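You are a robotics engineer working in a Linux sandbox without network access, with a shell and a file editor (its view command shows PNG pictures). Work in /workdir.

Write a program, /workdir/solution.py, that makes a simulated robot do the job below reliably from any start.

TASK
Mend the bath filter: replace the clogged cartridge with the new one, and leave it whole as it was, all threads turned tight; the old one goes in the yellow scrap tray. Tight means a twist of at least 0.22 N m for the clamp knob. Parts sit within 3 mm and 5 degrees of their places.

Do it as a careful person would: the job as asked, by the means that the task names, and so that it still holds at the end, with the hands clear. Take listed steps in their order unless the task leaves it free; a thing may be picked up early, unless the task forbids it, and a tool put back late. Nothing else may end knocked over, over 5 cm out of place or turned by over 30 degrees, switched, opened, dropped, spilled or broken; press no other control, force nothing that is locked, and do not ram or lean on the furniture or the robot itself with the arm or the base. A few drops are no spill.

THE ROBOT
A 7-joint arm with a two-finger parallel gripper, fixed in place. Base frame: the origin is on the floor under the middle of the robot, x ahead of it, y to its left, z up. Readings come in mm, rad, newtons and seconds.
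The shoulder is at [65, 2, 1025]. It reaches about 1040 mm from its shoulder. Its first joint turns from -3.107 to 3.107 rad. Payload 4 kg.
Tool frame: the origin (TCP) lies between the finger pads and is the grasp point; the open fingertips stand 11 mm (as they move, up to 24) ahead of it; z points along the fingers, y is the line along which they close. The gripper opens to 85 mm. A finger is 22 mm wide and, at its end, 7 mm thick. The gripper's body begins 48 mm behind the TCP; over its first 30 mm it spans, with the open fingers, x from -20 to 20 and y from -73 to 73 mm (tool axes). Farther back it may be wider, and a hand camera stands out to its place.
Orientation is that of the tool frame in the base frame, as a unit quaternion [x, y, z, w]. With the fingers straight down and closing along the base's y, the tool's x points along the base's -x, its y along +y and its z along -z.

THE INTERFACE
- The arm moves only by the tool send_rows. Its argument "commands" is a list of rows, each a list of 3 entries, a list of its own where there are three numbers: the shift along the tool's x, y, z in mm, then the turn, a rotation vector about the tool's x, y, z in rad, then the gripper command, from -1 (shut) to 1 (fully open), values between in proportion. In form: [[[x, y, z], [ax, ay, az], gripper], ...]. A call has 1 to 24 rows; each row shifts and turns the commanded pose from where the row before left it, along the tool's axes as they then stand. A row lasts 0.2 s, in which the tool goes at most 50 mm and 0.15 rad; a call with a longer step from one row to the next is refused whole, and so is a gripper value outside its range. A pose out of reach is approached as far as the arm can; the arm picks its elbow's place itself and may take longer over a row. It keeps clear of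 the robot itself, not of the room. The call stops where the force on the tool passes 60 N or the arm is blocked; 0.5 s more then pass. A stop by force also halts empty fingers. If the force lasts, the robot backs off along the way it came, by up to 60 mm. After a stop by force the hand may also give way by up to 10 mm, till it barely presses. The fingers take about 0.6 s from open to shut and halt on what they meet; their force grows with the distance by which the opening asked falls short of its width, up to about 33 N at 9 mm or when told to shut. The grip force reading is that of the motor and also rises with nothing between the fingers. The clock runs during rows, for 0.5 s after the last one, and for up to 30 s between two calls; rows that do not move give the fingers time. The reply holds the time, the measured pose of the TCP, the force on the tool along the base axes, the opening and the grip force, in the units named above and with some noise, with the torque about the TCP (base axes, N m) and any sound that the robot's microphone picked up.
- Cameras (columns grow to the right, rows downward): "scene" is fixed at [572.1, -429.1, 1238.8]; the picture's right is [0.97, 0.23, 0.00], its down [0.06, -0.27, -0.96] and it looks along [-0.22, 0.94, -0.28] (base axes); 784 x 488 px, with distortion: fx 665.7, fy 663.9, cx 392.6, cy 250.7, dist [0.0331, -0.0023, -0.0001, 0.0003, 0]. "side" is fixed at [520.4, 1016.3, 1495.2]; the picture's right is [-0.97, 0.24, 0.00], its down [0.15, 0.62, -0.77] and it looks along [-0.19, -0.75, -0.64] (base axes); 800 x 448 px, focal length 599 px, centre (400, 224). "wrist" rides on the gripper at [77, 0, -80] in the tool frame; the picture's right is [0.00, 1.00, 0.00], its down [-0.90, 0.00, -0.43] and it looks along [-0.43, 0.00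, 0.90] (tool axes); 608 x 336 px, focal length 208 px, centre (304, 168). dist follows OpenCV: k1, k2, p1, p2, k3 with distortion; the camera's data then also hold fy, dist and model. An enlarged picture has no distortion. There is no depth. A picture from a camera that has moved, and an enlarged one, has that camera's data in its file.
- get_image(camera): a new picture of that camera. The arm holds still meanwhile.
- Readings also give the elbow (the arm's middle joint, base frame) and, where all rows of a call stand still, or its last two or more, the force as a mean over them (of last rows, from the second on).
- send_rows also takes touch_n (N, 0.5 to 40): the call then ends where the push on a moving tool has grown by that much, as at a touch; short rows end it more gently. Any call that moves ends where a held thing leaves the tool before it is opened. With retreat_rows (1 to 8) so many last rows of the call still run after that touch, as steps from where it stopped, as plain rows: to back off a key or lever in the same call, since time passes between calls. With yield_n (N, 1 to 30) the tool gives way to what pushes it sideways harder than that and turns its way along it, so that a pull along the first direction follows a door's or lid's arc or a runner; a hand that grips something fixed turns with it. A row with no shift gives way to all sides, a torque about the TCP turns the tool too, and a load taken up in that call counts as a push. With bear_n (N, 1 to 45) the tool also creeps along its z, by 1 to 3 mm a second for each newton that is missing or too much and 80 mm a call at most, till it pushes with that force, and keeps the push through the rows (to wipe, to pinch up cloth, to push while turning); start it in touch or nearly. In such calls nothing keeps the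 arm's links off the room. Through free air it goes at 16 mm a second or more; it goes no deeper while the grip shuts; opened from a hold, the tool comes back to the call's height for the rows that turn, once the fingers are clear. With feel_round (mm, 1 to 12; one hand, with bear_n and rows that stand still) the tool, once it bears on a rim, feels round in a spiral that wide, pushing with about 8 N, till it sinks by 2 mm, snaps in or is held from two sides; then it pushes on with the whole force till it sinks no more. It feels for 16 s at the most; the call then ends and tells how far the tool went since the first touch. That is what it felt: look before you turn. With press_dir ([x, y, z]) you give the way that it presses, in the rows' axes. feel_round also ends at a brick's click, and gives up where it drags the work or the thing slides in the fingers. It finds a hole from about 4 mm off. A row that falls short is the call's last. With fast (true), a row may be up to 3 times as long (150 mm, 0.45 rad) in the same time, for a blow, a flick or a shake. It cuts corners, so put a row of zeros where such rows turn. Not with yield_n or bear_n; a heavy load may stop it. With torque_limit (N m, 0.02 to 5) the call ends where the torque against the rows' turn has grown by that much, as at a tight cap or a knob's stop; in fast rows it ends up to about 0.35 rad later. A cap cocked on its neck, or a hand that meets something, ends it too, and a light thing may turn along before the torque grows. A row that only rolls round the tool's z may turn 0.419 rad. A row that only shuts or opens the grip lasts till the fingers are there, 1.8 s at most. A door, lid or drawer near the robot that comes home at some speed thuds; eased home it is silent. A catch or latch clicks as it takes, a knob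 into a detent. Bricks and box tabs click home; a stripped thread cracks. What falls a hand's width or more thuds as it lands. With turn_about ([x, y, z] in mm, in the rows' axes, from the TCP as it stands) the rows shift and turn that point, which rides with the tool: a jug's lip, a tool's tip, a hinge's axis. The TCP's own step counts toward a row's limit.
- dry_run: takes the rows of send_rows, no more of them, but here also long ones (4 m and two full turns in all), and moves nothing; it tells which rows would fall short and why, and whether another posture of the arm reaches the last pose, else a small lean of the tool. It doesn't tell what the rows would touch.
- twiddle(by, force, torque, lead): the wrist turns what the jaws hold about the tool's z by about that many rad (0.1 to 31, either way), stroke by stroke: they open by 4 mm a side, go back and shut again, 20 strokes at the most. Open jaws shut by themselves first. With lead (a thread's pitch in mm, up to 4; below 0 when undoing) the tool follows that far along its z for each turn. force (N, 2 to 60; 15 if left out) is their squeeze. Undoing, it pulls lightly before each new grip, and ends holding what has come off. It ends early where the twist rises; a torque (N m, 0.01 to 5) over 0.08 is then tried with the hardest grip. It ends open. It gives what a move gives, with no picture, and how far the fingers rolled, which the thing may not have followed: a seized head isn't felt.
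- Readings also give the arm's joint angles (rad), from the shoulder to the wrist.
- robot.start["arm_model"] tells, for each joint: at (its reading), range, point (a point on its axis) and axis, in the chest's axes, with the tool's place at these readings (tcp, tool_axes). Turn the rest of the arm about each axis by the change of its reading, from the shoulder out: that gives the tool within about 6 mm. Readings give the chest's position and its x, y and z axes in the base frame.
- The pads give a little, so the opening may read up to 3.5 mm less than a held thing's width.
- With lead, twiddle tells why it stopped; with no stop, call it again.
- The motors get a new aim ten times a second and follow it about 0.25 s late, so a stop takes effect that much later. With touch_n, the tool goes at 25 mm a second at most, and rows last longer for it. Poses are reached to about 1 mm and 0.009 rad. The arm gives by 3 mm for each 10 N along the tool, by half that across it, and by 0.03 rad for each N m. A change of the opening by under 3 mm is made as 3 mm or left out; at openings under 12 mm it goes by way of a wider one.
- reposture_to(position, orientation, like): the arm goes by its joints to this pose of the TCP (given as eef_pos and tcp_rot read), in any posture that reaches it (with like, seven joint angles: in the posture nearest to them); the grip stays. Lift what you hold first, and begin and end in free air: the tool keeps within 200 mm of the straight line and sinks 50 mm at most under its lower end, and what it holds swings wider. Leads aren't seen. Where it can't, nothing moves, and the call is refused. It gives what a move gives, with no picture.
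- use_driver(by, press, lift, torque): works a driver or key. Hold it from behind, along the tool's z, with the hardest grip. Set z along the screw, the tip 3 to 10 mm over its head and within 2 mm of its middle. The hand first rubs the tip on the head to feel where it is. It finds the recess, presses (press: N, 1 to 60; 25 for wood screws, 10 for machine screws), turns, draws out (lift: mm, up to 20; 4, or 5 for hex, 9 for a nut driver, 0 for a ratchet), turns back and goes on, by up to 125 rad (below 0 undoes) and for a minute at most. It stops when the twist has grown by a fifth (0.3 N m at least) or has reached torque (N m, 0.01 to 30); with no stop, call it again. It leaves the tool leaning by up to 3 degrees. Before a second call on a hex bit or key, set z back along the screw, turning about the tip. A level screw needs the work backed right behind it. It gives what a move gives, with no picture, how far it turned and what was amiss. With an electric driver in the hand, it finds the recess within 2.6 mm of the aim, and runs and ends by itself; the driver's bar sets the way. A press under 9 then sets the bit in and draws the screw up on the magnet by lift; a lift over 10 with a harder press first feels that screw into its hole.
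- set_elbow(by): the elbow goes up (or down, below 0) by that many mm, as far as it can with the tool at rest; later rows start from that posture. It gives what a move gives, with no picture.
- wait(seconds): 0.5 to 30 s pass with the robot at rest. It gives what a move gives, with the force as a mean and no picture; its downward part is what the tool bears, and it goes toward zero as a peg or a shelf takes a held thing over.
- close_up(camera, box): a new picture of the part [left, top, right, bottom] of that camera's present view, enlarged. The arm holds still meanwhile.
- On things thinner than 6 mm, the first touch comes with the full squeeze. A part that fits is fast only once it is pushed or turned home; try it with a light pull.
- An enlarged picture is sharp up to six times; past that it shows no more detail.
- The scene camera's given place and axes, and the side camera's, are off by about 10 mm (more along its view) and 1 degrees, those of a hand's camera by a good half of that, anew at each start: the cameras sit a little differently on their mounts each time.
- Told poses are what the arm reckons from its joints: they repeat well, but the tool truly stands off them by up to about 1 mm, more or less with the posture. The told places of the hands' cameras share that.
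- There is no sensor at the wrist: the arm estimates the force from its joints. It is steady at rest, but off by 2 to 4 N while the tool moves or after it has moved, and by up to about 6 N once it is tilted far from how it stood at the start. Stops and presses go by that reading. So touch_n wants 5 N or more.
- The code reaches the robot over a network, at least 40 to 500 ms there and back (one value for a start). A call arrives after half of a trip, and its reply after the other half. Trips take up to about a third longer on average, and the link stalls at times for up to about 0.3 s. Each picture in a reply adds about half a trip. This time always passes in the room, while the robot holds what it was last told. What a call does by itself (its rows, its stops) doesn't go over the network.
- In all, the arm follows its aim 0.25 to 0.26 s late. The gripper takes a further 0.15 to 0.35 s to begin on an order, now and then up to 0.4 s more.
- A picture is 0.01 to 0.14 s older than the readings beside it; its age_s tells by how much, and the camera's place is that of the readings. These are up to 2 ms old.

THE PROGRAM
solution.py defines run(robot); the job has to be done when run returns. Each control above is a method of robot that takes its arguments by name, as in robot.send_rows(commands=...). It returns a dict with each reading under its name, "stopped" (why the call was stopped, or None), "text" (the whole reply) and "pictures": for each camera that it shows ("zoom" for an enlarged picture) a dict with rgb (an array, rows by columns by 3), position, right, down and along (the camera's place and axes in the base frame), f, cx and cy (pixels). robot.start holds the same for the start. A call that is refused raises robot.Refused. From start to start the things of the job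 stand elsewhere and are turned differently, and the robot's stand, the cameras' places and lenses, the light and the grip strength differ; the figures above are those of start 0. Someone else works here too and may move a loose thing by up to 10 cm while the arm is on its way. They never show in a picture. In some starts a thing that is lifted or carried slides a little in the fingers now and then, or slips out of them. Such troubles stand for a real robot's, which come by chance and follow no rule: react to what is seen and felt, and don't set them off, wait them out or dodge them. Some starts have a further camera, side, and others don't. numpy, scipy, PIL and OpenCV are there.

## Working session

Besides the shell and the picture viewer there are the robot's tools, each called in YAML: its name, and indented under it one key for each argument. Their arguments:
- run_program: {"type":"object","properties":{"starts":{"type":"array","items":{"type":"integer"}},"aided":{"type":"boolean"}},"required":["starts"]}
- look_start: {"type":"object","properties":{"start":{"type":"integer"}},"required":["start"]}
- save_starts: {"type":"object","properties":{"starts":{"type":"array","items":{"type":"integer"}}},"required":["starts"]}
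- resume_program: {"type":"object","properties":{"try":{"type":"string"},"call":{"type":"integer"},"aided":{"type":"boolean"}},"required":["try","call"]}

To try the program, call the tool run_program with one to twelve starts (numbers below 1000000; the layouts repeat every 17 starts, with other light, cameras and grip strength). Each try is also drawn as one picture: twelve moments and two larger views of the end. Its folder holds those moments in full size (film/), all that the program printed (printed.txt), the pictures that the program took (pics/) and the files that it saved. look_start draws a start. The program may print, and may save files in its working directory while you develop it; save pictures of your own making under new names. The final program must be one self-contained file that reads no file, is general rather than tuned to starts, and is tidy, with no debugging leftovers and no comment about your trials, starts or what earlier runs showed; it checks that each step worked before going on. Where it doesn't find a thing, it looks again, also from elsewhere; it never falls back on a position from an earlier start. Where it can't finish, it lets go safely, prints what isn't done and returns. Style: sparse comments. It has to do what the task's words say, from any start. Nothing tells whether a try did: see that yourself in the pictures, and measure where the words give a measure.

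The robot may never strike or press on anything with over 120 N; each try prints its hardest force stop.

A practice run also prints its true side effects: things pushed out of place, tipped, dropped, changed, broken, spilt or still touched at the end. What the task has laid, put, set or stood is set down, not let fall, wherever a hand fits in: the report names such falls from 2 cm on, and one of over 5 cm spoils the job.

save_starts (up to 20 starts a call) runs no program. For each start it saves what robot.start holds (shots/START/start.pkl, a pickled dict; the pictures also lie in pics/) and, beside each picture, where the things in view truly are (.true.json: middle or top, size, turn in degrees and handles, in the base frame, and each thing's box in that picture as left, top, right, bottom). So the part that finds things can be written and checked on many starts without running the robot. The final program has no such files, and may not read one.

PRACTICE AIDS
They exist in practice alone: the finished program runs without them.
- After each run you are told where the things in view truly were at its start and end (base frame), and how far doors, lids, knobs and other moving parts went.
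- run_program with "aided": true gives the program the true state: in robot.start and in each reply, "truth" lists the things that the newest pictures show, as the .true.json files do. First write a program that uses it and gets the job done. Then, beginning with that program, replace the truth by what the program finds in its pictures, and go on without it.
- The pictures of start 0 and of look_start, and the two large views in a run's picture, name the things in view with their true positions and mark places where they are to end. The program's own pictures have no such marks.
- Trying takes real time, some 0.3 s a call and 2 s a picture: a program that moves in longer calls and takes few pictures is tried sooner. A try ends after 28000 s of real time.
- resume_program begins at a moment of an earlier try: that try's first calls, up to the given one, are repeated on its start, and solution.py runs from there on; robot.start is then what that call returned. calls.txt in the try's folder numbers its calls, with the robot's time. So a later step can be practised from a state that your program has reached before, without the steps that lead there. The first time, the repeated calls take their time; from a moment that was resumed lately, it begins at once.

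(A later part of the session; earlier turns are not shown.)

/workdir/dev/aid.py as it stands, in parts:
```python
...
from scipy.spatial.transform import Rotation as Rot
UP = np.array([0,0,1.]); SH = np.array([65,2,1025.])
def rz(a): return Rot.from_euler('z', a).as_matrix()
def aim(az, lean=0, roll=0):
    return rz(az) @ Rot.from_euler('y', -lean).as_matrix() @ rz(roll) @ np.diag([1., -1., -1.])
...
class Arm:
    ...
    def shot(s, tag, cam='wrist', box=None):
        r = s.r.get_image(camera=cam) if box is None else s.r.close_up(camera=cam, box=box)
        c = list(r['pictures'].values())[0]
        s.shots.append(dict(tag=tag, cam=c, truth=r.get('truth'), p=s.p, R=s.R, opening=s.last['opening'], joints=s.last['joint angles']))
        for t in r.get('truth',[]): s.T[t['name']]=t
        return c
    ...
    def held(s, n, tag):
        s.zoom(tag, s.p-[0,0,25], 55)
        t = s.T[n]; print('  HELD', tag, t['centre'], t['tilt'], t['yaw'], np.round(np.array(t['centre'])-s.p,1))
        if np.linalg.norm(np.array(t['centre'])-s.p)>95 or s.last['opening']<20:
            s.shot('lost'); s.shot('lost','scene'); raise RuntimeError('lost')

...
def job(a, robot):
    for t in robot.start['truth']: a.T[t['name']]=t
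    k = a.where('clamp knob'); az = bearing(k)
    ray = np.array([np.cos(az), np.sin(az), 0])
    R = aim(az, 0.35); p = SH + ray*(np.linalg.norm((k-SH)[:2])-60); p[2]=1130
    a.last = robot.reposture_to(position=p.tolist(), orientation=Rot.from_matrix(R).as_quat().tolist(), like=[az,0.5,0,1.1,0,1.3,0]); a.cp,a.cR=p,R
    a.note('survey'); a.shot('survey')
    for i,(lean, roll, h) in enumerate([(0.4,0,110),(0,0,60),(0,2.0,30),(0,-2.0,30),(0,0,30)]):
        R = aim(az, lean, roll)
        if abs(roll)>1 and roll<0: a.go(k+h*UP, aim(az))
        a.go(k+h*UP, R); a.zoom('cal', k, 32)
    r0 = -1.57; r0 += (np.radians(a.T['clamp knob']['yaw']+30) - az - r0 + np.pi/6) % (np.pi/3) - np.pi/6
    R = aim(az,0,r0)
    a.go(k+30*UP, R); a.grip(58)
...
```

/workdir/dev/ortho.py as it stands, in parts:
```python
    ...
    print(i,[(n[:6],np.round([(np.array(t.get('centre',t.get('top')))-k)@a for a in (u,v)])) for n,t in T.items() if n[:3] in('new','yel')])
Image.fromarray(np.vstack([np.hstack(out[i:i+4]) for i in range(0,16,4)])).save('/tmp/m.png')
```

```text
             ~~~~~~~~~~~~~~~~~~^^^^^^^^^^^^^^^^^^^^^^^^^^^^^^^^^^^^^^^^^^^^^^^^^^^^^^^^^^^^^^^^^^^^^^^^^^^^^^^^^^^^^^^^^^^^^^^^^^^^^
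Refused: it found no way there; nothing moved

start 8: the program ran to its end; ended at 338 s after 196 calls; force stops 0; side effects: none; picture: runs/010_start8/film.png
truly, at the start (base frame, mm): new cartridge middle [743.0, 295.0, 810.0], turned 153.0 degrees; filter bowl middle [495.0, 453.0, 862.0], turned -45.0 degrees; clamp knob middle [495.0, 453.0, 941.0], turned -45.0 degrees; clogged cartridge middle [495.0, 453.0, 854.0], turned -45.0 degrees; yellow scrap tray top [292.0, 596.0, 764.0], turned -24.0 degrees
truly, at the end (base frame, mm): new cartridge middle [496.0, 453.0, 854.0], turned 170.0 degrees; filter bowl middle [495.0, 452.0, 862.0], turned -44.0 degrees; clamp knob middle [495.0, 453.0, 948.0], turned 82.0 degrees; clogged cartridge middle [292.0, 596.0, 814.0], turned -27.0 degrees; yellow scrap tray top [292.0, 597.0, 764.0], turned -24.0 degrees; filter base middle [495.0, 453.0, 850.0], turned -45.0 degrees; yellow scrap tray middle [292.0, 597.0, 777.0], turned -24.0 degrees; sponge middle [778.0, 453.0, 776.0]; stained cotton rag middle [677.0, 696.0, 763.0], its own corners [[433.0, 668.0, 767.0], [691.0, 468.0, 764.0], [900.0, 718.0, 765.0], [642.0, 918.0, 763.0]], 100% lying open
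55. 813.] t 313.2 p [108.6, 654.4, 812.6] F [-0.4, -0.3, 0.4] T [0.02, -0.02, -0.1] open 42.0 25.3 j [1.31, 1.11, -0.55, 0.88, 0.51, 1.26, -0.23] {}
go [ 109.  655. 1000.] t 315.6 p [108.8, 655.1, 999.7] F [-1.9, 0.0, 1.4] T [-0.17, -0.33, -0.05] open 42.0 25.8 j [1.4, 1.01, -0.53, 0.43, 0.45, 1.75, -0.11] {}
  HELD up clamp knob [109.0, 655.0, 985.0] 0 -123.0 [  0.2  -0.1 -14.7]
go [ 495.  453. 1000.] t 318.9 p [494.1, 451.8, 1001.1] F [-0.2, 0.7, -0.4] T [-0.07, -0.06, -0.05] open 42.0 25.7 j [0.56, 0.95, -0.87, 0.7, 0.68, 1.68, 1.73] {}
  HELD over stud [494.0, 452.0, 986.0] 0 -49.0 [ -0.1   0.2 -15.1]
go [495. 453. 975.] t 320.6 p [494.2, 452.2, 976.3] F [-1.4, -0.1, 0.2] T [-0.02, -0.17, 0.05] open 42.0 25.1 j [0.55, 0.96, -0.86, 0.77, 0.68, 1.61, 1.7] {}
go [495.8 453.8 973.7] t 321.7 p [494.8, 453.4, 974.7] F [-1.1, 0.4, 1.3] T [-0.07, -0.23, 0.04] open 42.0 25.3 j [0.55, 0.96, -0.86, 0.77, 0.68, 1.61, 1.71] {}
go [496.  453.4 974. ] t 322.8 p [494.8, 453.3, 975.2] F [-0.5, -0.5, -0.3] T [0.09, -0.13, 0.0] open 42.0 25.7 j [0.54, 0.96, -0.87, 0.78, 0.67, 1.6, 1.71] {}
go [496.2 453.1 973.8] t 323.9 p [495.4, 452.2, 974.8] F [0.0, -0.9, 2.6] T [0.12, -0.03, 0.0] open 42.0 26.0 j [0.54, 0.96, -0.87, 0.78, 0.67, 1.6, 1.71] {}
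  HELD on stud [495.0, 452.0, 960.0] 1 -49.0 [ -0.4  -0.2 -14.8]
go [495. 453. 955.] t 326.2 p [495.4, 453.0, 963.1] F [1.4, 1.2, 1.4] T [-0.13, 0.15, 0.15] open 42.0 25.9 j [0.53, 0.97, -0.86, 0.81, 0.67, 1.57, 1.7] {'stopped': "stopped in row 1: the force on the tool changed by as much as was asked; the commanded pose now lies on the row's line, as far along as the tool got", 'stopped in row 1': "the force on the tool changed by as much as was asked; the commanded pose now lies on the row's line, as far along as the tool got"}
  HELD seated [495.0, 453.0, 948.0] 0 -49.0 [ -0.4   0.  -15.1]
start t 333.7 p [494.9, 453.3, 962.3] F [-1.7, -0.4, 4.3] T [0.04, -0.16, 0.07] open 42.0 25.3 j [0.79, 0.85, -0.03, 0.82, 0.02, 1.47, -2.0] {}
  HELD started [495.0, 453.0, 948.0] 0 82.0 [  0.1  -0.3 -14.3]
grip t 336.0 p [494.9, 453.3, 962.4] F [0.6, -0.1, 1.0] T [-0.12, 0.07, 0.03] open 58.0 0.2 j [0.79, 0.85, -0.03, 0.83, 0.02, 1.47, -2.0] {}
go [ 494.9  453.3 1032.3] t 337.8 p [495.1, 452.8, 1029.1] F [-0.8, 0.7, 1.6] T [-0.09, -0.12, -0.07] open 84.8 0.2 j [0.8, 0.85, -0.02, 0.61, 0.01, 1.68, -2.0] {}
{'name': 'clamp knob', 'centre': [495.0, 453.0, 948.0], 'size': [42.0, 42.0, 26.0], 'yaw': 82.0, 'tilt': 0, 'foot_top_z': [935.0, 961.0]}

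start 9: the program ran to its end; ended at 348 s after 192 calls; force stops 0; side effects: none; picture: runs/010_start9/film.png
truly, at the start (base frame, mm): new cartridge middle [685.0, 103.0, 810.0], turned -43.0 degrees; filter bowl middle [495.0, 241.0, 862.0], turned -45.0 degrees; clamp knob middle [495.0, 241.0, 941.0], turned -45.0 degrees; clogged cartridge middle [495.0, 241.0, 854.0], turned -45.0 degrees; yellow scrap tray top [282.0, 344.0, 764.0], turned -83.0 degrees; filter base middle [495.0, 241.0, 850.0], turned -45.0 degrees; yellow scrap tray middle [282.0, 344.0, 777.0], turned -83.0 degrees
truly, at the end (base frame, mm): new cartridge middle [495.0, 241.0, 854.0], turned -14.0 degrees; filter bowl middle [494.0, 241.0, 862.0], turned -43.0 degrees; clamp knob middle [495.0, 241.0, 948.0], turned 130.0 degrees; clogged cartridge middle [282.0, 343.0, 814.0], turned -17.0 degrees; yellow scrap tray top [282.0, 344.0, 764.0], turned -83.0 degrees; filter base middle [495.0, 241.0, 850.0], turned -45.0 degrees; yellow scrap tray middle [282.0, 344.0, 777.0], turned -83.0 degrees; sponge middle [778.0, 241.0, 776.0]; stained cotton rag middle [677.0, 484.0, 763.0], its own corners [[432.0, 456.0, 767.0], [691.0, 256.0, 764.0], [900.0, 506.0, 765.0], [642.0, 706.0, 763.0]], 100% lying open
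.3, -0.9] T [0.11, 0.01, -0.13] open 61.4 0.1 j [0.89, 0.98, -0.64, 1.35, 0.63, 1.01, -0.43] {}
grip t 321.1 p [256.1, 533.0, 788.0] F [-0.1, 0.3, -0.5] T [0.09, 0.0, -0.11] open 41.6 29.7 j [0.89, 0.98, -0.64, 1.35, 0.63, 1.01, -0.43] {}
  HELD got clamp knob [256.0, 533.0, 773.0] 0 -74.0 [ -0.1   0.  -15. ]
go [256. 533. 813.] t 323.3 p [256.2, 533.0, 813.3] F [-1.3, 0.4, -2.3] T [0.19, -0.22, -0.13] open 41.6 29.4 j [0.89, 0.95, -0.66, 1.34, 0.61, 1.06, -0.41] {}
go [ 256.  533. 1000.] t 325.8 p [255.9, 532.7, 1001.2] F [-2.0, 0.9, -3.1] T [0.06, -0.17, -0.12] open 41.6 30.4 j [0.9, 0.76, -0.74, 1.04, 0.49, 1.5, -0.3] {}
  HELD up clamp knob [256.0, 533.0, 985.0] 0 -74.0 [  0.1   0.3 -16.2]
go [ 495.  241. 1000.] t 329.4 p [494.5, 241.0, 1000.5] F [-0.3, 0.7, -1.1] T [0.08, 0.01, -0.06] open 41.6 29.8 j [-0.08, 0.74, -1.15, 1.35, 0.67, 1.46, 1.47] {}
  HELD over stud [494.0, 241.0, 986.0] 0 0.0 [ -0.5   0.  -14.5]
go [495. 241. 975.] t 331.3 p [494.5, 240.7, 975.5] F [0.3, 0.6, -0.3] T [0.01, 0.0, -0.07] open 41.6 29.5 j [-0.09, 0.77, -1.15, 1.4, 0.7, 1.41, 1.44] {}
go [495.5 241.3 974.5] t 332.6 p [495.0, 241.3, 975.0] F [-1.2, 0.3, -0.3] T [0.11, -0.19, 0.02] open 41.6 29.9 j [-0.08, 0.77, -1.15, 1.4, 0.7, 1.41, 1.44] {}
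  HELD on stud [495.0, 241.0, 961.0] 0 0.0 [  0.   -0.3 -14. ]
go [495. 241. 955.] t 335.1 p [495.4, 240.3, 963.5] F [-0.8, 0.6, 1.7] T [0.05, -0.17, -0.1] open 41.6 29.8 j [-0.09, 0.78, -1.14, 1.42, 0.71, 1.38, 1.44] {'stopped': "stopped in row 1: the force on the tool changed by as much as was asked; the commanded pose now lies on the row's line, as far along as the tool got", 'stopped in row 1': "the force on the tool changed by as much as was asked; the commanded pose now lies on the row's line, as far along as the tool got"}
  HELD seated [495.0, 241.0, 948.0] 0 0.0 [ -0.4   0.7 -15.5]
start t 342.6 p [495.2, 241.1, 962.8] F [-1.1, -1.3, 4.9] T [0.14, -0.02, -0.04] open 41.6 30.0 j [0.46, 0.52, -0.08, 1.45, 0.04, 1.18, -2.03] {}
  HELD started [495.0, 241.0, 948.0] 0 130.0 [ -0.2  -0.1 -14.8]
grip t 345.3 p [495.2, 241.2, 962.9] F [0.2, -0.4, 0.0] T [0.15, 0.03, -0.13] open 57.6 0.1 j [0.46, 0.52, -0.08, 1.45, 0.04, 1.18, -2.03] {}
go [ 495.2  241.1 1032.8] t 347.1 p [495.0, 240.8, 1029.7] F [-0.3, 0.2, -0.1] T [0.14, 0.03, -0.03] open 85.1 0.1 j [0.46, 0.47, -0.07, 1.3, 0.03, 1.37, -2.02] {}
{'name': 'clamp knob', 'centre': [495.0, 241.0, 948.0], 'size': [42.0, 42.0, 26.0], 'yaw': 130.0, 'tilt': 0, 'foot_top_z': [935.0, 961.0]}

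start 10: the program ran to its end; ended at 283 s after 193 calls; force stops 0; side effects: none; picture: runs/010_start10/film.png
truly, at the start (base frame, mm): new cartridge middle [627.0, 189.0, 810.0], turned 149.0 degrees; filter bowl middle [530.0, 417.0, 862.0], turned -45.0 degrees; clamp knob middle [530.0, 417.0, 941.0], turned -45.0 degrees; clogged cartridge middle [530.0, 417.0, 854.0], turned -45.0 degrees; yellow scrap tray top [296.0, 528.0, 764.0], turned -61.0 degrees; yellow scrap tray middle [296.0, 528.0, 777.0], turned -61.0 degrees
truly, at the end (base frame, mm): new cartridge middle [530.0, 417.0, 854.0], turned 174.0 degrees; filter bowl middle [530.0, 417.0, 862.0], turned -45.0 degrees; clamp knob middle [530.0, 417.0, 948.0], turned 138.0 degrees; clogged cartridge middle [295.0, 529.0, 814.0], turned -20.0 degrees; yellow scrap tray top [296.0, 528.0, 764.0], turned -61.0 degrees; filter base middle [530.0, 417.0, 850.0], turned -45.0 degrees; yellow scrap tray middle [296.0, 528.0, 777.0], turned -61.0 degrees; sponge middle [813.0, 417.0, 776.0]; stained cotton rag middle [713.0, 661.0, 763.0], its own corners [[468.0, 632.0, 767.0], [726.0, 433.0, 764.0], [936.0, 682.0, 765.0], [677.0, 883.0, 763.0]], 100% lying open
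 -14.8]
go [431. 317. 813.] t 261.7 p [430.4, 316.8, 813.2] F [1.6, -0.8, -1.5] T [0.0, 0.28, -0.08] open 41.9 28.6 j [0.35, 0.78, -0.58, 1.66, 0.54, 0.86, -0.44] {}
go [ 431.  317. 1000.] t 263.9 p [430.9, 316.4, 1000.7] F [0.5, -0.3, -0.5] T [-0.02, 0.11, 0.0] open 41.9 28.7 j [0.28, 0.56, -0.71, 1.39, 0.36, 1.33, -0.3] {}
  HELD up clamp knob [431.0, 316.0, 986.0] 0 -109.0 [  0.1  -0.4 -14.7]
go [ 530.  417. 1000.] t 267.6 p [530.3, 416.7, 1000.1] F [0.2, -2.1, -0.6] T [0.12, 0.04, 0.06] open 41.9 28.3 j [0.46, 0.99, -1.01, 0.68, 0.8, 1.72, 1.69] {}
  HELD over stud [531.0, 416.0, 985.0] 0 7.0 [  0.7  -0.7 -15.1]
go [530. 417. 975.] t 268.7 p [530.5, 416.5, 974.8] F [0.2, 0.0, -1.0] T [-0.16, 0.1, 0.23] open 41.9 28.9 j [0.43, 1.0, -1.01, 0.77, 0.8, 1.65, 1.67] {}
go [529.5 417.5 975.2] t 269.5 p [529.9, 417.4, 975.2] F [1.8, 0.7, -0.7] T [-0.28, 0.28, 0.08] open 41.9 29.2 j [0.44, 1.0, -1.0, 0.76, 0.8, 1.65, 1.66] {}
go [529.6 417.1 975. ] t 270.3 p [530.1, 417.2, 975.6] F [2.2, 0.9, -0.9] T [-0.28, 0.31, 0.06] open 41.9 29.0 j [0.44, 1.0, -1.01, 0.76, 0.8, 1.65, 1.67] {}
go [529.5 416.9 974.4] t 271.1 p [530.6, 416.1, 974.9] F [0.6, 1.0, -1.2] T [-0.32, 0.07, 0.13] open 41.9 28.9 j [0.43, 1.0, -1.01, 0.77, 0.79, 1.64, 1.67] {}
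  HELD on stud [531.0, 416.0, 960.0] 1 7.0 [  0.4  -0.1 -14.9]
go [530. 417. 955.] t 272.7 p [530.0, 417.1, 963.1] F [1.8, 2.4, 0.7] T [-0.35, 0.18, 0.27] open 41.9 28.4 j [0.43, 1.01, -1.0, 0.8, 0.79, 1.62, 1.66] {'stopped': "stopped in row 1: the force on the tool changed by as much as was asked; the commanded pose now lies on the row's line, as far along as the tool got", 'stopped in row 1': "the force on the tool changed by as much as was asked; the commanded pose now lies on the row's line, as far along as the tool got"}
  HELD seated [530.0, 417.0, 948.0] 0 7.0 [  0.   -0.1 -15.1]
start t 279.4 p [530.6, 416.4, 961.9] F [0.3, -0.8, 5.9] T [-0.05, 0.23, 0.23] open 41.9 28.6 j [0.66, 0.85, -0.17, 0.84, 0.13, 1.45, -2.05] {}
  HELD started [530.0, 417.0, 948.0] 0 138.0 [ -0.6   0.6 -13.9]
grip t 281.2 p [530.5, 416.4, 961.9] F [1.1, -0.3, 0.6] T [0.04, 0.24, 0.27] open 58.0 0.2 j [0.66, 0.85, -0.17, 0.84, 0.12, 1.46, -2.05] {}
go [ 530.6  416.4 1031.9] t 282.7 p [530.5, 416.3, 1028.2] F [-0.6, -0.8, 1.2] T [0.04, -0.11, 0.08] open 85.1 0.0 j [0.68, 0.85, -0.16, 0.62, 0.11, 1.67, -2.04] {}
{'name': 'clamp knob', 'centre': [530.0, 417.0, 948.0], 'size': [42.0, 42.0, 26.0], 'yaw': 138.0, 'tilt': 0, 'foot_top_z': [935.0, 961.0]}

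start 11: the program ran to its end; ended at 306 s after 192 calls; force stops 0; side effects: none; picture: runs/010_start11/film.png
truly, at the start (base frame, mm): new cartridge middle [791.0, 181.0, 810.0], turned -142.0 degrees; filter bowl middle [601.0, 347.0, 862.0], turned -45.0 degrees; clamp knob middle [601.0, 347.0, 941.0], turned -45.0 degrees; clogged cartridge middle [601.0, 347.0, 854.0], turned -45.0 degrees; yellow scrap tray top [382.0, 490.0, 764.0], turned -67.0 degrees
truly, at the end (base frame, mm): new cartridge middle [601.0, 347.0, 854.0], turned -124.0 degrees; filter bowl middle [601.0, 347.0, 862.0], turned -45.0 degrees; clamp knob middle [601.0, 347.0, 948.0], turned 129.0 degrees; clogged cartridge middle [382.0, 490.0, 814.0], turned -20.0 degrees; yellow scrap tray top [383.0, 490.0, 764.0], turned -67.0 degrees; filter base middle [601.0, 347.0, 850.0], turned -45.0 degrees; yellow scrap tray middle [383.0, 490.0, 777.0], turned -67.0 degrees; sponge middle [884.0, 347.0, 776.0]; stained cotton rag middle [783.0, 591.0, 763.0], its own corners [[538.0, 562.0, 767.0], [797.0, 362.0, 764.0], [1006.0, 612.0, 765.0], [748.0, 812.0, 763.0]], 100% lying open
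03. 557. 813.] t 283.4 p [203.1, 556.7, 813.2] F [0.7, 1.5, -2.2] T [-0.41, 0.08, 0.12] open 42.0 24.4 j [0.99, 0.96, -0.67, 1.31, 0.63, 1.08, -0.42] {}
go [ 203.  557. 1000.] t 285.8 p [201.9, 555.8, 999.5] F [-0.3, 1.9, -2.6] T [-0.21, -0.04, 0.19] open 42.0 24.5 j [1.0, 0.78, -0.76, 1.02, 0.51, 1.5, -0.3] {}
  HELD up clamp knob [202.0, 557.0, 985.0] 0 -73.0 [  0.1   1.2 -14.5]
go [ 601.  347. 1000.] t 289.1 p [600.6, 347.1, 1001.1] F [0.2, 0.9, -2.2] T [-0.17, 0.1, -0.05] open 42.0 24.6 j [0.35, 1.02, -1.01, 0.59, 0.83, 1.75, 1.72] {}
  HELD over stud [600.0, 348.0, 986.0] 1 -1.0 [ -0.6   0.9 -15.1]
go [601. 347. 975.] t 290.5 p [600.6, 346.9, 975.9] F [-0.2, 1.1, -1.0] T [0.01, -0.1, 0.11] open 42.0 24.4 j [0.32, 1.03, -1.01, 0.68, 0.82, 1.68, 1.69] {}
go [601.4 347.1 974.1] t 291.4 p [601.1, 347.2, 975.4] F [-0.4, 1.3, -1.7] T [-0.12, -0.05, 0.08] open 42.0 25.0 j [0.32, 1.04, -1.01, 0.66, 0.82, 1.69, 1.71] {}
go [601.3 346.9 973.7] t 292.3 p [601.2, 346.9, 974.7] F [-1.0, 1.0, -2.1] T [-0.02, -0.14, 0.06] open 42.0 24.7 j [0.33, 1.04, -1.0, 0.65, 0.82, 1.7, 1.7] {}
go [601.1 347.  974. ] t 293.2 p [601.0, 347.0, 974.9] F [0.4, 2.2, -2.0] T [-0.21, 0.08, -0.02] open 42.0 24.9 j [0.31, 1.03, -1.01, 0.68, 0.82, 1.68, 1.69] {}
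  HELD on stud [600.0, 348.0, 960.0] 0 -1.0 [ -1.    1.  -14.9]
go [601. 347. 955.] t 294.9 p [601.4, 346.9, 967.5] F [-0.1, 0.8, -1.5] T [-0.13, -0.03, 0.15] open 42.0 24.2 j [0.3, 1.03, -1.0, 0.71, 0.82, 1.65, 1.68] {'stopped': "stopped in row 1: the force on the tool changed by as much as was asked; the commanded pose now lies on the row's line, as far along as the tool got", 'stopped in row 1': "the force on the tool changed by as much as was asked; the commanded pose now lies on the row's line, as far along as the tool got"}
  HELD seated [600.0, 348.0, 953.0] 0 -1.0 [ -1.4   1.1 -14.5]
start t 301.9 p [600.8, 348.0, 962.7] F [-0.4, 2.4, 5.1] T [-0.2, 0.08, 0.03] open 42.0 24.9 j [0.5, 0.9, -0.22, 0.73, 0.18, 1.52, -2.08] {}
  HELD started [601.0, 347.0, 948.0] 0 129.0 [  0.2  -1.  -14.7]
grip t 303.9 p [600.9, 348.0, 962.8] F [-0.1, 0.9, -1.2] T [-0.03, -0.06, 0.0] open 58.1 0.1 j [0.5, 0.9, -0.22, 0.73, 0.18, 1.52, -2.08] {}
go [ 600.8  348.  1032.7] t 305.5 p [600.9, 347.1, 1028.6] F [-0.3, 1.0, -1.5] T [-0.15, 0.02, 0.19] open 84.7 0.0 j [0.52, 0.92, -0.21, 0.49, 0.17, 1.74, -2.06] {}
{'name': 'clamp knob', 'centre': [601.0, 347.0, 948.0], 'size': [42.0, 42.0, 26.0], 'yaw': 129.0, 'tilt': 0, 'foot_top_z': [935.0, 961.0]}

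start 13: the program ran to its end; ended at 338 s after 194 calls; force stops 0; side effects: none; picture: runs/010_start13/film.png
truly, at the start (base frame, mm): new cartridge middle [785.0, 202.0, 810.0], turned 177.0 degrees; filter bowl middle [636.0, 311.0, 862.0], turned -45.0 degrees; clamp knob middle [636.0, 311.0, 941.0], turned -45.0 degrees; clogged cartridge middle [636.0, 311.0, 854.0], turned -45.0 degrees; yellow scrap tray top [418.0, 492.0, 764.0], turned -40.0 degrees
truly, at the end (base frame, mm): new cartridge middle [636.0, 311.0, 854.0], turned -170.0 degrees; filter bowl middle [636.0, 312.0, 862.0], turned -44.0 degrees; clamp knob middle [636.0, 311.0, 948.0], turned 125.0 degrees; clogged cartridge middle [417.0, 492.0, 814.0], turned -20.0 degrees; yellow scrap tray top [418.0, 493.0, 764.0], turned -40.0 degrees; filter base middle [636.0, 311.0, 850.0], turned -45.0 degrees; sponge middle [919.0, 311.0, 776.0]; yellow scrap tray middle [418.0, 493.0, 777.0], turned -40.0 degrees; stained cotton rag middle [819.0, 555.0, 763.0], its own corners [[574.0, 526.0, 767.0], [832.0, 327.0, 764.0], [1042.0, 576.0, 765.0], [783.0, 776.0, 763.0]], 100% lying open
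go [442. 307. 813.] t 311.7 p [441.6, 306.9, 813.3] F [0.3, 0.0, -1.2] T [0.18, -0.26, -0.17] open 41.9 24.7 j [0.44, 0.74, -0.38, 1.67, 0.35, 0.8, -0.29] {}
go [ 442.  307. 1000.] t 314.2 p [441.3, 306.4, 1000.3] F [0.4, -0.7, -0.1] T [0.26, 0.12, -0.01] open 41.9 24.9 j [0.39, 0.5, -0.45, 1.39, 0.22, 1.29, -0.18] {}
  HELD up clamp knob [442.0, 307.0, 986.0] 1 -110.0 [  0.7   0.6 -14.3]
go [ 636.  311. 1000.] t 318.3 p [635.6, 309.4, 1000.0] F [-0.1, -0.4, 0.0] T [0.15, -0.06, -0.19] open 41.9 24.7 j [0.35, 1.01, -0.73, 0.48, 0.61, 1.75, 1.82] {}
  HELD over stud [635.0, 309.0, 985.0] 1 -6.0 [ -0.6  -0.4 -15. ]
go [636. 311. 975.] t 320.0 p [636.2, 310.0, 975.4] F [1.1, -1.5, -0.4] T [0.16, -0.06, 0.05] open 41.9 24.9 j [0.32, 1.02, -0.73, 0.57, 0.6, 1.67, 1.8] {}
go [635.8 312.  974.6] t 321.1 p [635.7, 311.0, 974.4] F [1.1, -2.0, 0.1] T [0.47, -0.08, -0.05] open 41.9 24.5 j [0.32, 1.02, -0.73, 0.57, 0.6, 1.67, 1.8] {}
go [636.1 312.  975.2] t 322.1 p [635.7, 311.0, 975.6] F [0.8, -2.2, 0.0] T [0.46, -0.15, -0.06] open 41.9 24.6 j [0.32, 1.02, -0.73, 0.57, 0.6, 1.67, 1.8] {}
go [636.4 312.  974.6] t 323.1 p [635.7, 310.8, 975.4] F [0.7, -2.1, -0.1] T [0.38, 0.06, 0.08] open 41.9 24.2 j [0.32, 1.01, -0.73, 0.59, 0.6, 1.65, 1.79] {}
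  HELD on stud [635.0, 311.0, 960.0] 1 -6.0 [ -0.7   0.2 -15.4]
go [636. 311. 955.] t 325.5 p [636.6, 310.9, 963.1] F [0.4, -0.3, 0.5] T [0.15, -0.04, -0.08] open 41.9 24.3 j [0.31, 1.01, -0.72, 0.63, 0.6, 1.62, 1.78] {'stopped': "stopped in row 1: the force on the tool changed by as much as was asked; the commanded pose now lies on the row's line, as far along as the tool got", 'stopped in row 1': "the force on the tool changed by as much as was asked; the commanded pose now lies on the row's line, as far along as the tool got"}
  HELD seated [636.0, 311.0, 948.0] 0 -6.0 [ -0.6   0.1 -15.1]
start t 332.8 p [636.2, 311.7, 962.1] F [0.3, -0.3, 5.1] T [0.3, 0.13, 0.04] open 41.9 24.1 j [0.49, 0.94, -0.01, 0.65, 0.01, 1.55, -2.0] {}
  HELD started [636.0, 311.0, 948.0] 0 125.0 [ -0.2  -0.7 -14.1]
grip t 335.1 p [636.2, 311.7, 962.2] F [0.7, -1.7, 0.9] T [0.5, 0.17, 0.01] open 58.0 0.0 j [0.49, 0.94, -0.01, 0.64, 0.01, 1.56, -2.0] {}
go [ 636.2  311.7 1032.1] t 336.9 p [636.3, 310.6, 1028.9] F [1.3, -0.7, -0.3] T [0.23, 0.06, -0.06] open 84.9 0.1 j [0.49, 0.97, 0.0, 0.36, -0.0, 1.81, -1.99] {}
{'name': 'clamp knob', 'centre': [636.0, 311.0, 948.0], 'size': [42.0, 42.0, 26.0], 'yaw': 125.0, 'tilt': 0, 'foot_top_z': [935.0, 961.0]}
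```

```bash
cd /workdir; for i in 1 2 3 4 5 6 8 9 10 11 13; do echo "== $i  strokes $(grep -c ^turn runs/010_start$i/printed.txt)"; grep MOVED runs/010_start$i/printed.txt; python3 - <<E
import re
out=[]
for l in open('runs/010_start$i/printed.txt'):
    m=re.match(r'\s+HELD (.*) \[(.*)\] (\d+) (\S+) \[(.*)\]',l)
    if m:
        d=[float(x) for x in m[5].split()]
        out.append(f"{m[1].split()[0][:4]}:{m[3]}/{d[2]:.0f}")
print(' '.join(out))
E
done; du -sh runs; df -h . | tail -1
```

```text
== 1  strokes 12
  MOVED filter bowl [471.  74. 892.] [411. 133. 892.]
knob:1/-17 knob:1/-16 over:1/-16 low:1/-18 got:0/-75 up:0/-76 over:0/-75 low:0/-76 got:0/-46 up:0/-46 over:0/-46 low:0/-46 got:0/-46 up:0/-46 over:0/-46 on:0/-46 seat:0/-46 got:0/-76 up:0/-76 over:0/-76 on:0/-76 seat:0/-76 got:1/-15 up:1/-16 over:1/-15 on:1/-15 seat:1/-15 star:0/-15
== 2  strokes 12
knob:0/-17 knob:1/-17 over:1/-17 low:1/-17 got:0/-76 up:1/-75 over:1/-74 low:1/-75 got:0/-47 up:0/-46 over:0/-47 low:0/-46 got:0/-47 up:0/-47 over:0/-48 on:0/-47 seat:0/-47 got:0/-76 up:0/-76 over:0/-76 on:1/-76 seat:0/-76 got:1/-15 up:1/-15 over:1/-14 on:1/-15 seat:0/-15 star:0/-14
== 3  strokes 12
knob:0/-17 knob:0/-17 over:0/-17 low:0/-17 got:0/-76 up:0/-76 over:0/-76 low:0/-76 got:0/-46 up:0/-47 over:0/-47 low:0/-46 got:0/-46 up:0/-45 over:0/-46 on:1/-46 seat:0/-46 got:0/-76 up:0/-76 over:0/-76 on:0/-76 seat:0/-76 got:1/-15 up:1/-14 over:1/-15 on:1/-14 seat:0/-15 star:0/-14
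== 4  strokes 12
knob:0/-17 knob:0/-18 over:0/-18 low:0/-18 got:0/-76 up:0/-76 over:1/-75 low:1/-76 got:0/-46 up:0/-46 over:0/-46 low:0/-46 got:0/-47 up:0/-47 over:0/-47 on:0/-47 seat:0/-47 got:0/-76 up:0/-77 over:0/-76 on:0/-76 seat:0/-76 got:0/-15 up:0/-15 over:0/-15 on:0/-15 seat:1/-15 star:0/-14
== 5  strokes 12
  MOVED LATE clamp knob [637. 136. 786.] [619. 207. 805.]
knob:0/-17 knob:1/-17 over:1/-16 low:1/-18 got:0/-76 up:0/-76 over:0/-77 low:0/-76 got:0/-46 up:0/-45 over:0/-45 low:0/-45 got:0/-46 up:0/-46 over:0/-47 on:0/-46 seat:0/-46 got:0/-76 up:0/-76 over:0/-75 on:0/-76 seat:0/-76 got:38/-12
== 6  strokes 12
knob:0/-17 knob:0/-17 over:1/-16 low:0/-17 got:0/-76 up:0/-77 over:0/-76 low:0/-77 got:0/-46 up:0/-46 over:0/-46 low:0/-46 got:0/-46 up:0/-47 over:0/-46 on:0/-46 seat:0/-46 got:0/-76 up:0/-76 over:0/-76 on:0/-76 seat:0/-76 got:0/-15 up:0/-15 over:0/-16 on:0/-15 seat:0/-15 star:0/-14
== 8  strokes 12
  MOVED new cartridge [743. 295. 860.] [712. 353. 860.]
knob:0/-17 knob:0/-16 over:1/-16 low:1/-16 got:0/-76 up:0/-76 over:1/-76 low:1/-76 got:0/-46 up:0/-46 over:0/-46 low:0/-48 got:0/-47 up:0/-46 over:0/-47 on:0/-47 seat:1/-47 got:0/-76 up:0/-76 over:0/-75 on:1/-76 seat:1/-75 got:0/-15 up:0/-15 over:0/-15 on:1/-15 seat:0/-15 star:0/-14
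== 9  strokes 12
  MOVED new cartridge [685. 103. 860.] [659.   6. 860.]
knob:0/-16 knob:0/-16 over:0/-16 low:0/-16 got:0/-76 up:0/-76 over:0/-75 low:1/-75 got:0/-46 up:0/-46 over:0/-45 low:0/-45 got:0/-46 up:0/-45 over:0/-46 on:0/-46 seat:0/-46 got:0/-76 up:0/-76 over:0/-76 on:1/-76 seat:1/-76 got:0/-15 up:0/-16 over:0/-14 on:0/-14 seat:0/-16 star:0/-15
== 10  strokes 12
knob:0/-17 knob:0/-17 over:0/-17 low:0/-17 got:0/-76 up:0/-76 over:0/-76 low:0/-76 got:0/-46 up:0/-46 over:0/-46 low:0/-46 got:0/-46 up:0/-46 over:0/-47 on:0/-46 seat:0/-46 got:0/-76 up:0/-76 over:0/-76 on:0/-76 seat:0/-76 got:0/-15 up:0/-15 over:0/-15 on:1/-15 seat:0/-15 star:0/-14
== 11  strokes 12
knob:0/-16 knob:0/-16 over:0/-17 low:0/-16 got:0/-75 up:0/-74 over:0/-75 low:0/-76 got:0/-46 up:0/-46 over:0/-47 low:0/-46 got:0/-46 up:0/-47 over:0/-46 on:0/-46 seat:0/-46 got:0/-75 up:0/-76 over:0/-76 on:0/-75 seat:0/-75 got:0/-15 up:0/-14 over:1/-15 on:0/-15 seat:0/-14 star:0/-15
== 13  strokes 12
knob:0/-17 knob:0/-17 over:0/-17 low:0/-17 got:0/-76 up:0/-77 over:0/-77 low:0/-76 got:0/-46 up:0/-45 over:0/-45 low:0/-46 got:0/-46 up:0/-47 over:0/-47 on:0/-46 seat:0/-47 got:0/-76 up:0/-77 over:0/-78 on:0/-77 seat:0/-76 got:1/-15 up:1/-14 over:1/-15 on:1/-15 seat:0/-15 star:0/-14
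822M	runs
/dev/vda        252G  2.3G   79G   3% /
```

```bash
cd /workdir; cat > dev/sm.py <<'E'
import sys, pickle, numpy as np, cv2
from PIL import Image
def mont(ims, labels, cols, w, out='/tmp/m.png'):
    L=[]
    for im,l in zip(ims,labels):
        h=int(im.shape[0]*w/im.shape[1]); im=cv2.resize(np.ascontiguousarray(im),(w,h),interpolation=cv2.INTER_AREA if w<im.shape[1] else cv2.INTER_CUBIC)
        cv2.putText(im,str(l),(3,12),0,0.42,(0,0,0),3);cv2.putText(im,str(l),(3,12),0,0.42,(0,255,255),1); L.append(im)
    H=max(i.shape[0] for i in L)
    L=[np.pad(i,((0,H-i.shape[0]),(0,0),(0,0))) for i in L]
    while len(L)%cols: L.append(L[0]*0)
    Image.fromarray(np.vstack([np.hstack(L[i:i+cols]) for i in range(0,len(L),cols)])).save(out)
if __name__=='__main__':
    S=pickle.load(open(f'runs/{sys.argv[1]}/shots.pkl','rb'))
    idx=list(range(len(S)))[eval('slice('+sys.argv[2]+')')]
    mont([S[i]['cam']['rgb'] for i in idx],[f"{i} {S[i]['tag']}" for i in idx],int(sys.argv[3]),int(sys.argv[4]))
E
python3 dev/sm.py 010_start5 -9,None 3 500
```

```text
(no output)
```

View /tmp/m.png

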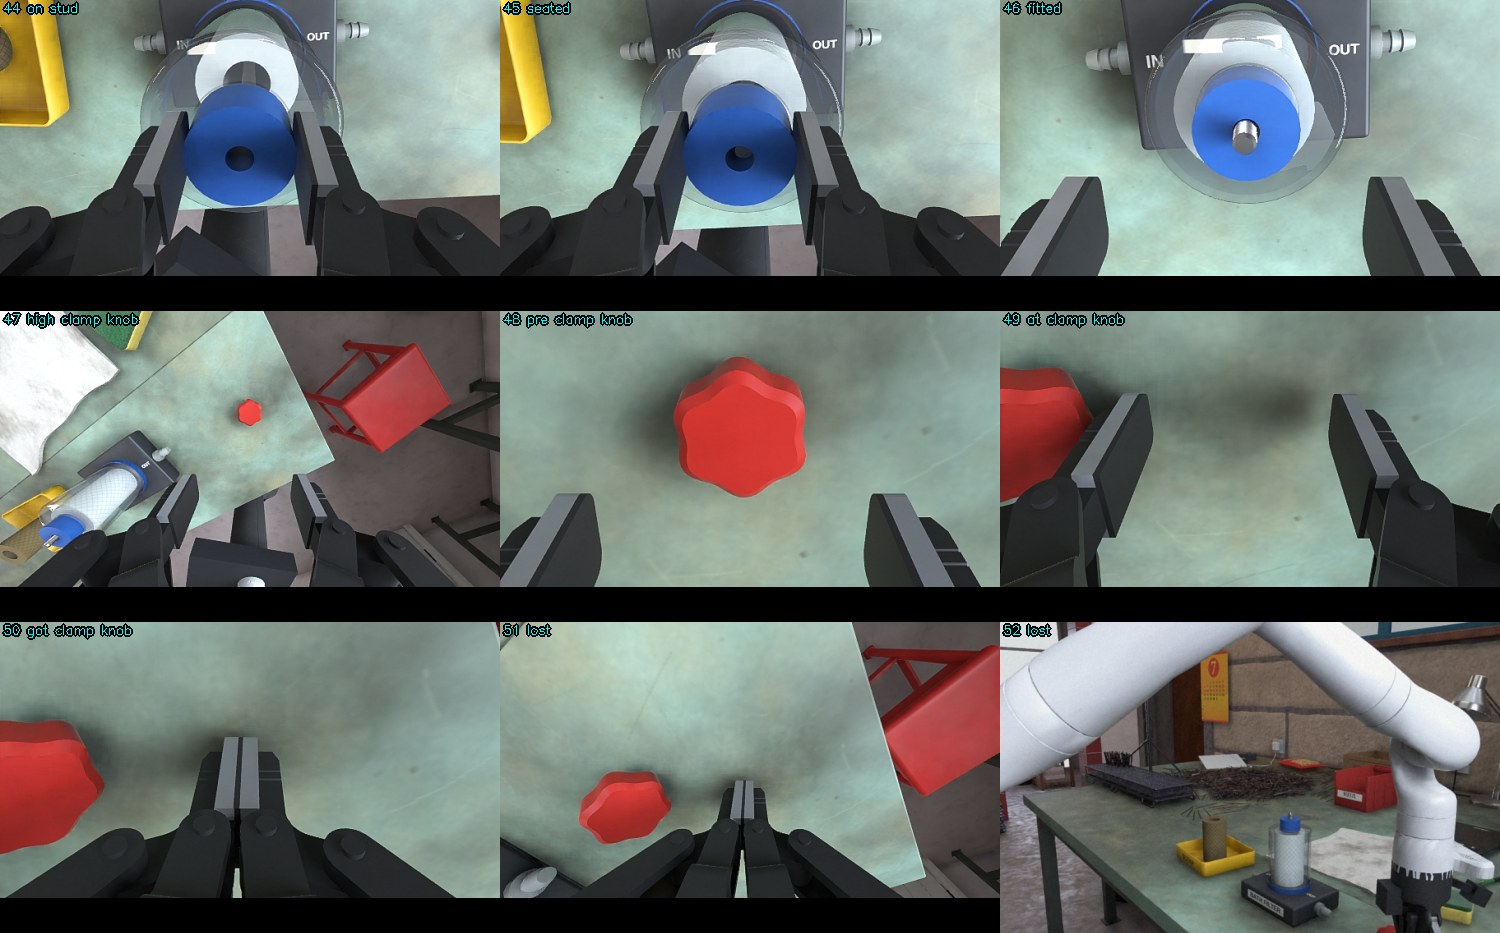

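```bash
cd /workdir; cat > dev/fk.py <<'E'
import pickle, numpy as np
from scipy.spatial.transform import Rotation as Rot
def fk(m, q):
    R=np.eye(3); t=np.zeros(3)
    for a,p,d in zip(m['axis'],m['point'],np.array(q)-m['at']):
        Q=Rot.from_rotvec(np.array(a)/np.linalg.norm(a)*d).as_matrix()
        t=t+R@(p-Q@p); R=R@Q
    return R@m['tcp']+t+[0,0,1024.8], R@np.array(m['tool_axes']).T
if __name__=='__main__':
  for i in (7,0,1,14):
    s=pickle.load(open(f'shots/{i}/start.pkl','rb')); m=s['arm_model']
    q0=np.array(m['at']); q1=np.array([0.57,0.36,0,1.2,0,1.22,0])
    p0=fk(m,q0)[0]; p1=fk(m,q1)[0]
    print(i)
    for u in np.linspace(0,1,6):
        p,R=fk(m,q0+(q1-q0)*u); print('  ',np.round(p), np.round(p-(p0+(p1-p0)*u)), np.round(R[:,2],2))
E
python3 dev/fk.py
```

```text
7
   [ 376.   14. 1183.] [0. 0. 0.] [ 0. -0. -1.]
   [ 381.   27. 1237.] [-28. -46.  64.] [ 0.22  0.02 -0.98]
   [ 414.   38. 1259.] [-28. -94.  96.] [ 0.32  0.12 -0.94]
   [ 474.   79. 1244.] [  -1. -113.   91.] [ 0.33  0.21 -0.92]
   [ 528.  172. 1196.] [ 20. -79.  53.] [ 0.3   0.23 -0.93]
   [ 541.  310. 1132.] [0. 0. 0.] [ 0.3   0.19 -0.94]
0
   [ 376.   -3. 1208.] [0. 0. 0.] [ 0.  0. -1.]
   [ 375.   55. 1258.] [-35.  -4.  65.] [ 0.22  0.04 -0.97]
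   [ 389.  131. 1277.] [-53.   9.  99.] [ 0.35  0.04 -0.93]
   [ 425.  209. 1256.] [-50.  25.  93.] [ 0.4   0.05 -0.92]
   [ 479.  272. 1202.] [-29.  25.  55.] [ 0.37  0.09 -0.92]
   [ 541.  310. 1133.] [0. 0. 0.] [ 0.3   0.19 -0.94]
1
   [ 370.  -64. 1159.] [0. 0. 0.] [-0.  0. -1.]
   [ 429.  -17. 1154.] [ 24. -28.   1.] [ 0.07 -0.01 -1.  ]
   [ 478.   46. 1150.] [ 40. -39.   1.] [ 0.14  0.01 -0.99]
   [ 516.  124. 1144.] [ 43. -37.   1.] [ 0.21  0.05 -0.98]
   [ 537.  213. 1139.] [ 31. -22.   1.] [ 0.26  0.11 -0.96]
   [ 541.  310. 1133.] [0. 0. 0.] [ 0.3   0.19 -0.94]
14
   [ 369.  -72. 1198.] [0. 0. 0.] [ 0.  0. -1.]
   [ 429.  -23. 1186.] [ 26. -27.   1.] [ 0.07 -0.02 -1.  ]
   [ 480.   42. 1173.] [ 42. -38.   2.] [ 0.15 -0.01 -0.99]
   [ 518.  122. 1160.] [ 45. -35.   1.] [ 0.22  0.03 -0.98]
   [ 539.  212. 1146.] [ 32. -21.   1.] [ 0.27  0.1  -0.96]
   [ 541.  310. 1132.] [0. 0. 0.] [ 0.3   0.19 -0.94]
```

```bash
cd /workdir; cat > solution.py <<'E'
import numpy as np
from scipy.spatial.transform import Rotation as Rot
def fk(m, q):
    R=np.eye(3); t=np.zeros(3)
    for a,p,d in zip(m['axis'],m['point'],np.array(q)-m['at']):
        Q=Rot.from_rotvec(np.array(a)/np.linalg.norm(a)*d).as_matrix()
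        t=t+R@(p-Q@p); R=R@Q
    return R@m['tcp']+t+[0,0,1024.8], R@np.array(m['tool_axes']).T
def run(robot):
    m=robot.start['arm_model']; q0=np.array(m['at']); q1=np.array([0.57,0.36,0,1.2,0,1.22,0])
    for u in (1,0.25,0.5,0.75,1):
        q=q0+(q1-q0)*u; p,R=fk(m,q)
        try:
            r=robot.reposture_to(position=p.tolist(), orientation=Rot.from_matrix(R).as_quat().tolist(), like=q.tolist())
            print(u, r['time'], r['eef_pos'], r['joint angles'], r['elbow'])
        except robot.Refused as e: print(u,e)
E
```

```text
(no output)
```

run_program:
  starts: [7,15]

```text
start 7: the program ran to its end; ended at 23 s after 5 calls; force stops 0; side effects: none; picture: runs/011_start7/film.png
truly, at the start (base frame, mm): new cartridge middle [618.0, 149.0, 810.0], turned 115.0 degrees; filter bowl middle [601.0, 347.0, 862.0], turned -45.0 degrees; clamp knob middle [601.0, 347.0, 941.0], turned -45.0 degrees; clogged cartridge middle [601.0, 347.0, 854.0], turned -45.0 degrees; yellow scrap tray top [451.0, 509.0, 764.0], turned -53.0 degrees
truly, at the end (base frame, mm): new cartridge middle [618.0, 149.0, 810.0], turned 115.0 degrees; filter bowl middle [601.0, 347.0, 862.0], turned -45.0 degrees; clamp knob middle [601.0, 347.0, 941.0], turned -45.0 degrees; clogged cartridge middle [601.0, 347.0, 854.0], turned -45.0 degrees; yellow scrap tray top [451.0, 509.0, 764.0], turned -53.0 degrees; filter base middle [601.0, 347.0, 850.0], turned -45.0 degrees; yellow scrap tray middle [451.0, 509.0, 777.0], turned -53.0 degrees
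1 8.1 [540.8, 309.6, 1132.7] [0.553, 0.36, -0.028, 1.201, 0.016, 1.218, -0.012] [189.2, 73.0, 1418.8]
0.25 14.6 [385.8, 29.4, 1245.6] [-1.285, -0.236, -0.929, 1.339, -0.314, 1.698, -1.934] [22.8, 97.0, 1432.9]
0.5 17.7 [442.0, 52.4, 1256.0] [-0.773, -0.044, -0.696, 1.29, -0.232, 1.548, -1.265] [38.9, 11.0, 1445.0]
0.75 20.4 [517.3, 143.9, 1210.6] [-0.066, 0.161, -0.321, 1.239, -0.11, 1.388, -0.641] [124.9, -9.8, 1440.1]
1 23.0 [540.9, 309.7, 1132.0] [0.548, 0.36, -0.031, 1.203, 0.012, 1.216, -0.012] [189.1, 73.1, 1418.9]

start 15: the program ran to its end; ended at 19 s after 5 calls; force stops 0; side effects: none; picture: runs/011_start15/film.png
truly, at the start (base frame, mm): new cartridge middle [668.0, 141.0, 810.0], turned -95.0 degrees; filter bowl middle [530.0, 276.0, 862.0], turned -45.0 degrees; clamp knob middle [530.0, 276.0, 941.0], turned -45.0 degrees; clogged cartridge middle [530.0, 276.0, 854.0], turned -45.0 degrees; yellow scrap tray top [308.0, 417.0, 764.0], turned -56.0 degrees
truly, at the end (base frame, mm): new cartridge middle [668.0, 141.0, 810.0], turned -95.0 degrees; filter bowl middle [530.0, 276.0, 862.0], turned -45.0 degrees; clamp knob middle [530.0, 276.0, 941.0], turned -45.0 degrees; clogged cartridge middle [530.0, 276.0, 854.0], turned -45.0 degrees; yellow scrap tray top [308.0, 417.0, 764.0], turned -56.0 degrees; filter base middle [530.0, 276.0, 850.0], turned -45.0 degrees; yellow scrap tray middle [308.0, 417.0, 777.0], turned -56.0 degrees; sponge middle [813.0, 276.0, 776.0]
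1 8.1 [541.2, 309.8, 1132.6] [0.553, 0.36, -0.024, 1.203, 0.009, 1.216, -0.005] [189.1, 73.0, 1419.0]
0.25 it found no way there; nothing moved
0.5 13.1 [439.2, 53.0, 1251.8] [-0.665, -0.063, -0.586, 1.323, -0.236, 1.527, -1.25] [32.9, 13.1, 1444.8]
0.75 15.9 [515.5, 142.7, 1208.7] [-0.054, 0.148, -0.298, 1.262, -0.12, 1.374, -0.627] [120.0, -9.2, 1441.1]
1 18.8 [541.1, 309.9, 1132.2] [0.557, 0.365, -0.019, 1.194, 0.009, 1.227, -0.005] [190.0, 74.9, 1418.1]
```

```bash
cd /workdir; python3 - <<'E'
s=open('dev/aid.py').read()
s=s.replace("UP = np.array","LOG=open('log.txt','w')\ndef print(*a): LOG.write(' '.join(str(x) for x in a)+'\\n'); LOG.flush()\nUP = np.array",1)
s=s.replace("R = aim(az, 0.35); p = SH + ray*(np.linalg.norm((k-SH)[:2])-60); p[2]=1130","R = aim(az, 0.36); p = SH + ray*567; p[2]=1132")
s=s.replace("like=[az,0.5,0,1.1,0,1.3,0]","like=[az,0.36,0,1.2,0,1.22,0]")
s=s.replace("""            s.shot('lost'); s.shot('lost','scene');""","""            s.r.wait(seconds=3); s.shot('lost'); s.shot('lost','scene'); print(s.T[n]);""")
open('dev/aid.py','w').write(s)
E
cp dev/aid.py solution.py; cat > dev/sumaid.py <<'E'
import re,sys,glob
for d in sorted(glob.glob(f'runs/{sys.argv[1]}_*')):
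    out=[]; mv=[]
    for l in open(d+'/log.txt'):
        if 'MOVED' in l or 'lost' in l or 'left' in l or 'sound' in l or 'heard' in l: mv.append(l.strip()[-200:])
        m=re.match(r'\s+HELD (.*) \[(.*)\] (\d+) (\S+) \[(.*)\]',l)
        if m:
            x=[float(x) for x in m[5].split()]
            out.append(f"{m[3]}/{x[2]:.0f}")
    print(d,' '.join(out)); 
    for m in mv: print('    ',m)
E
```

```text
(no output)
```

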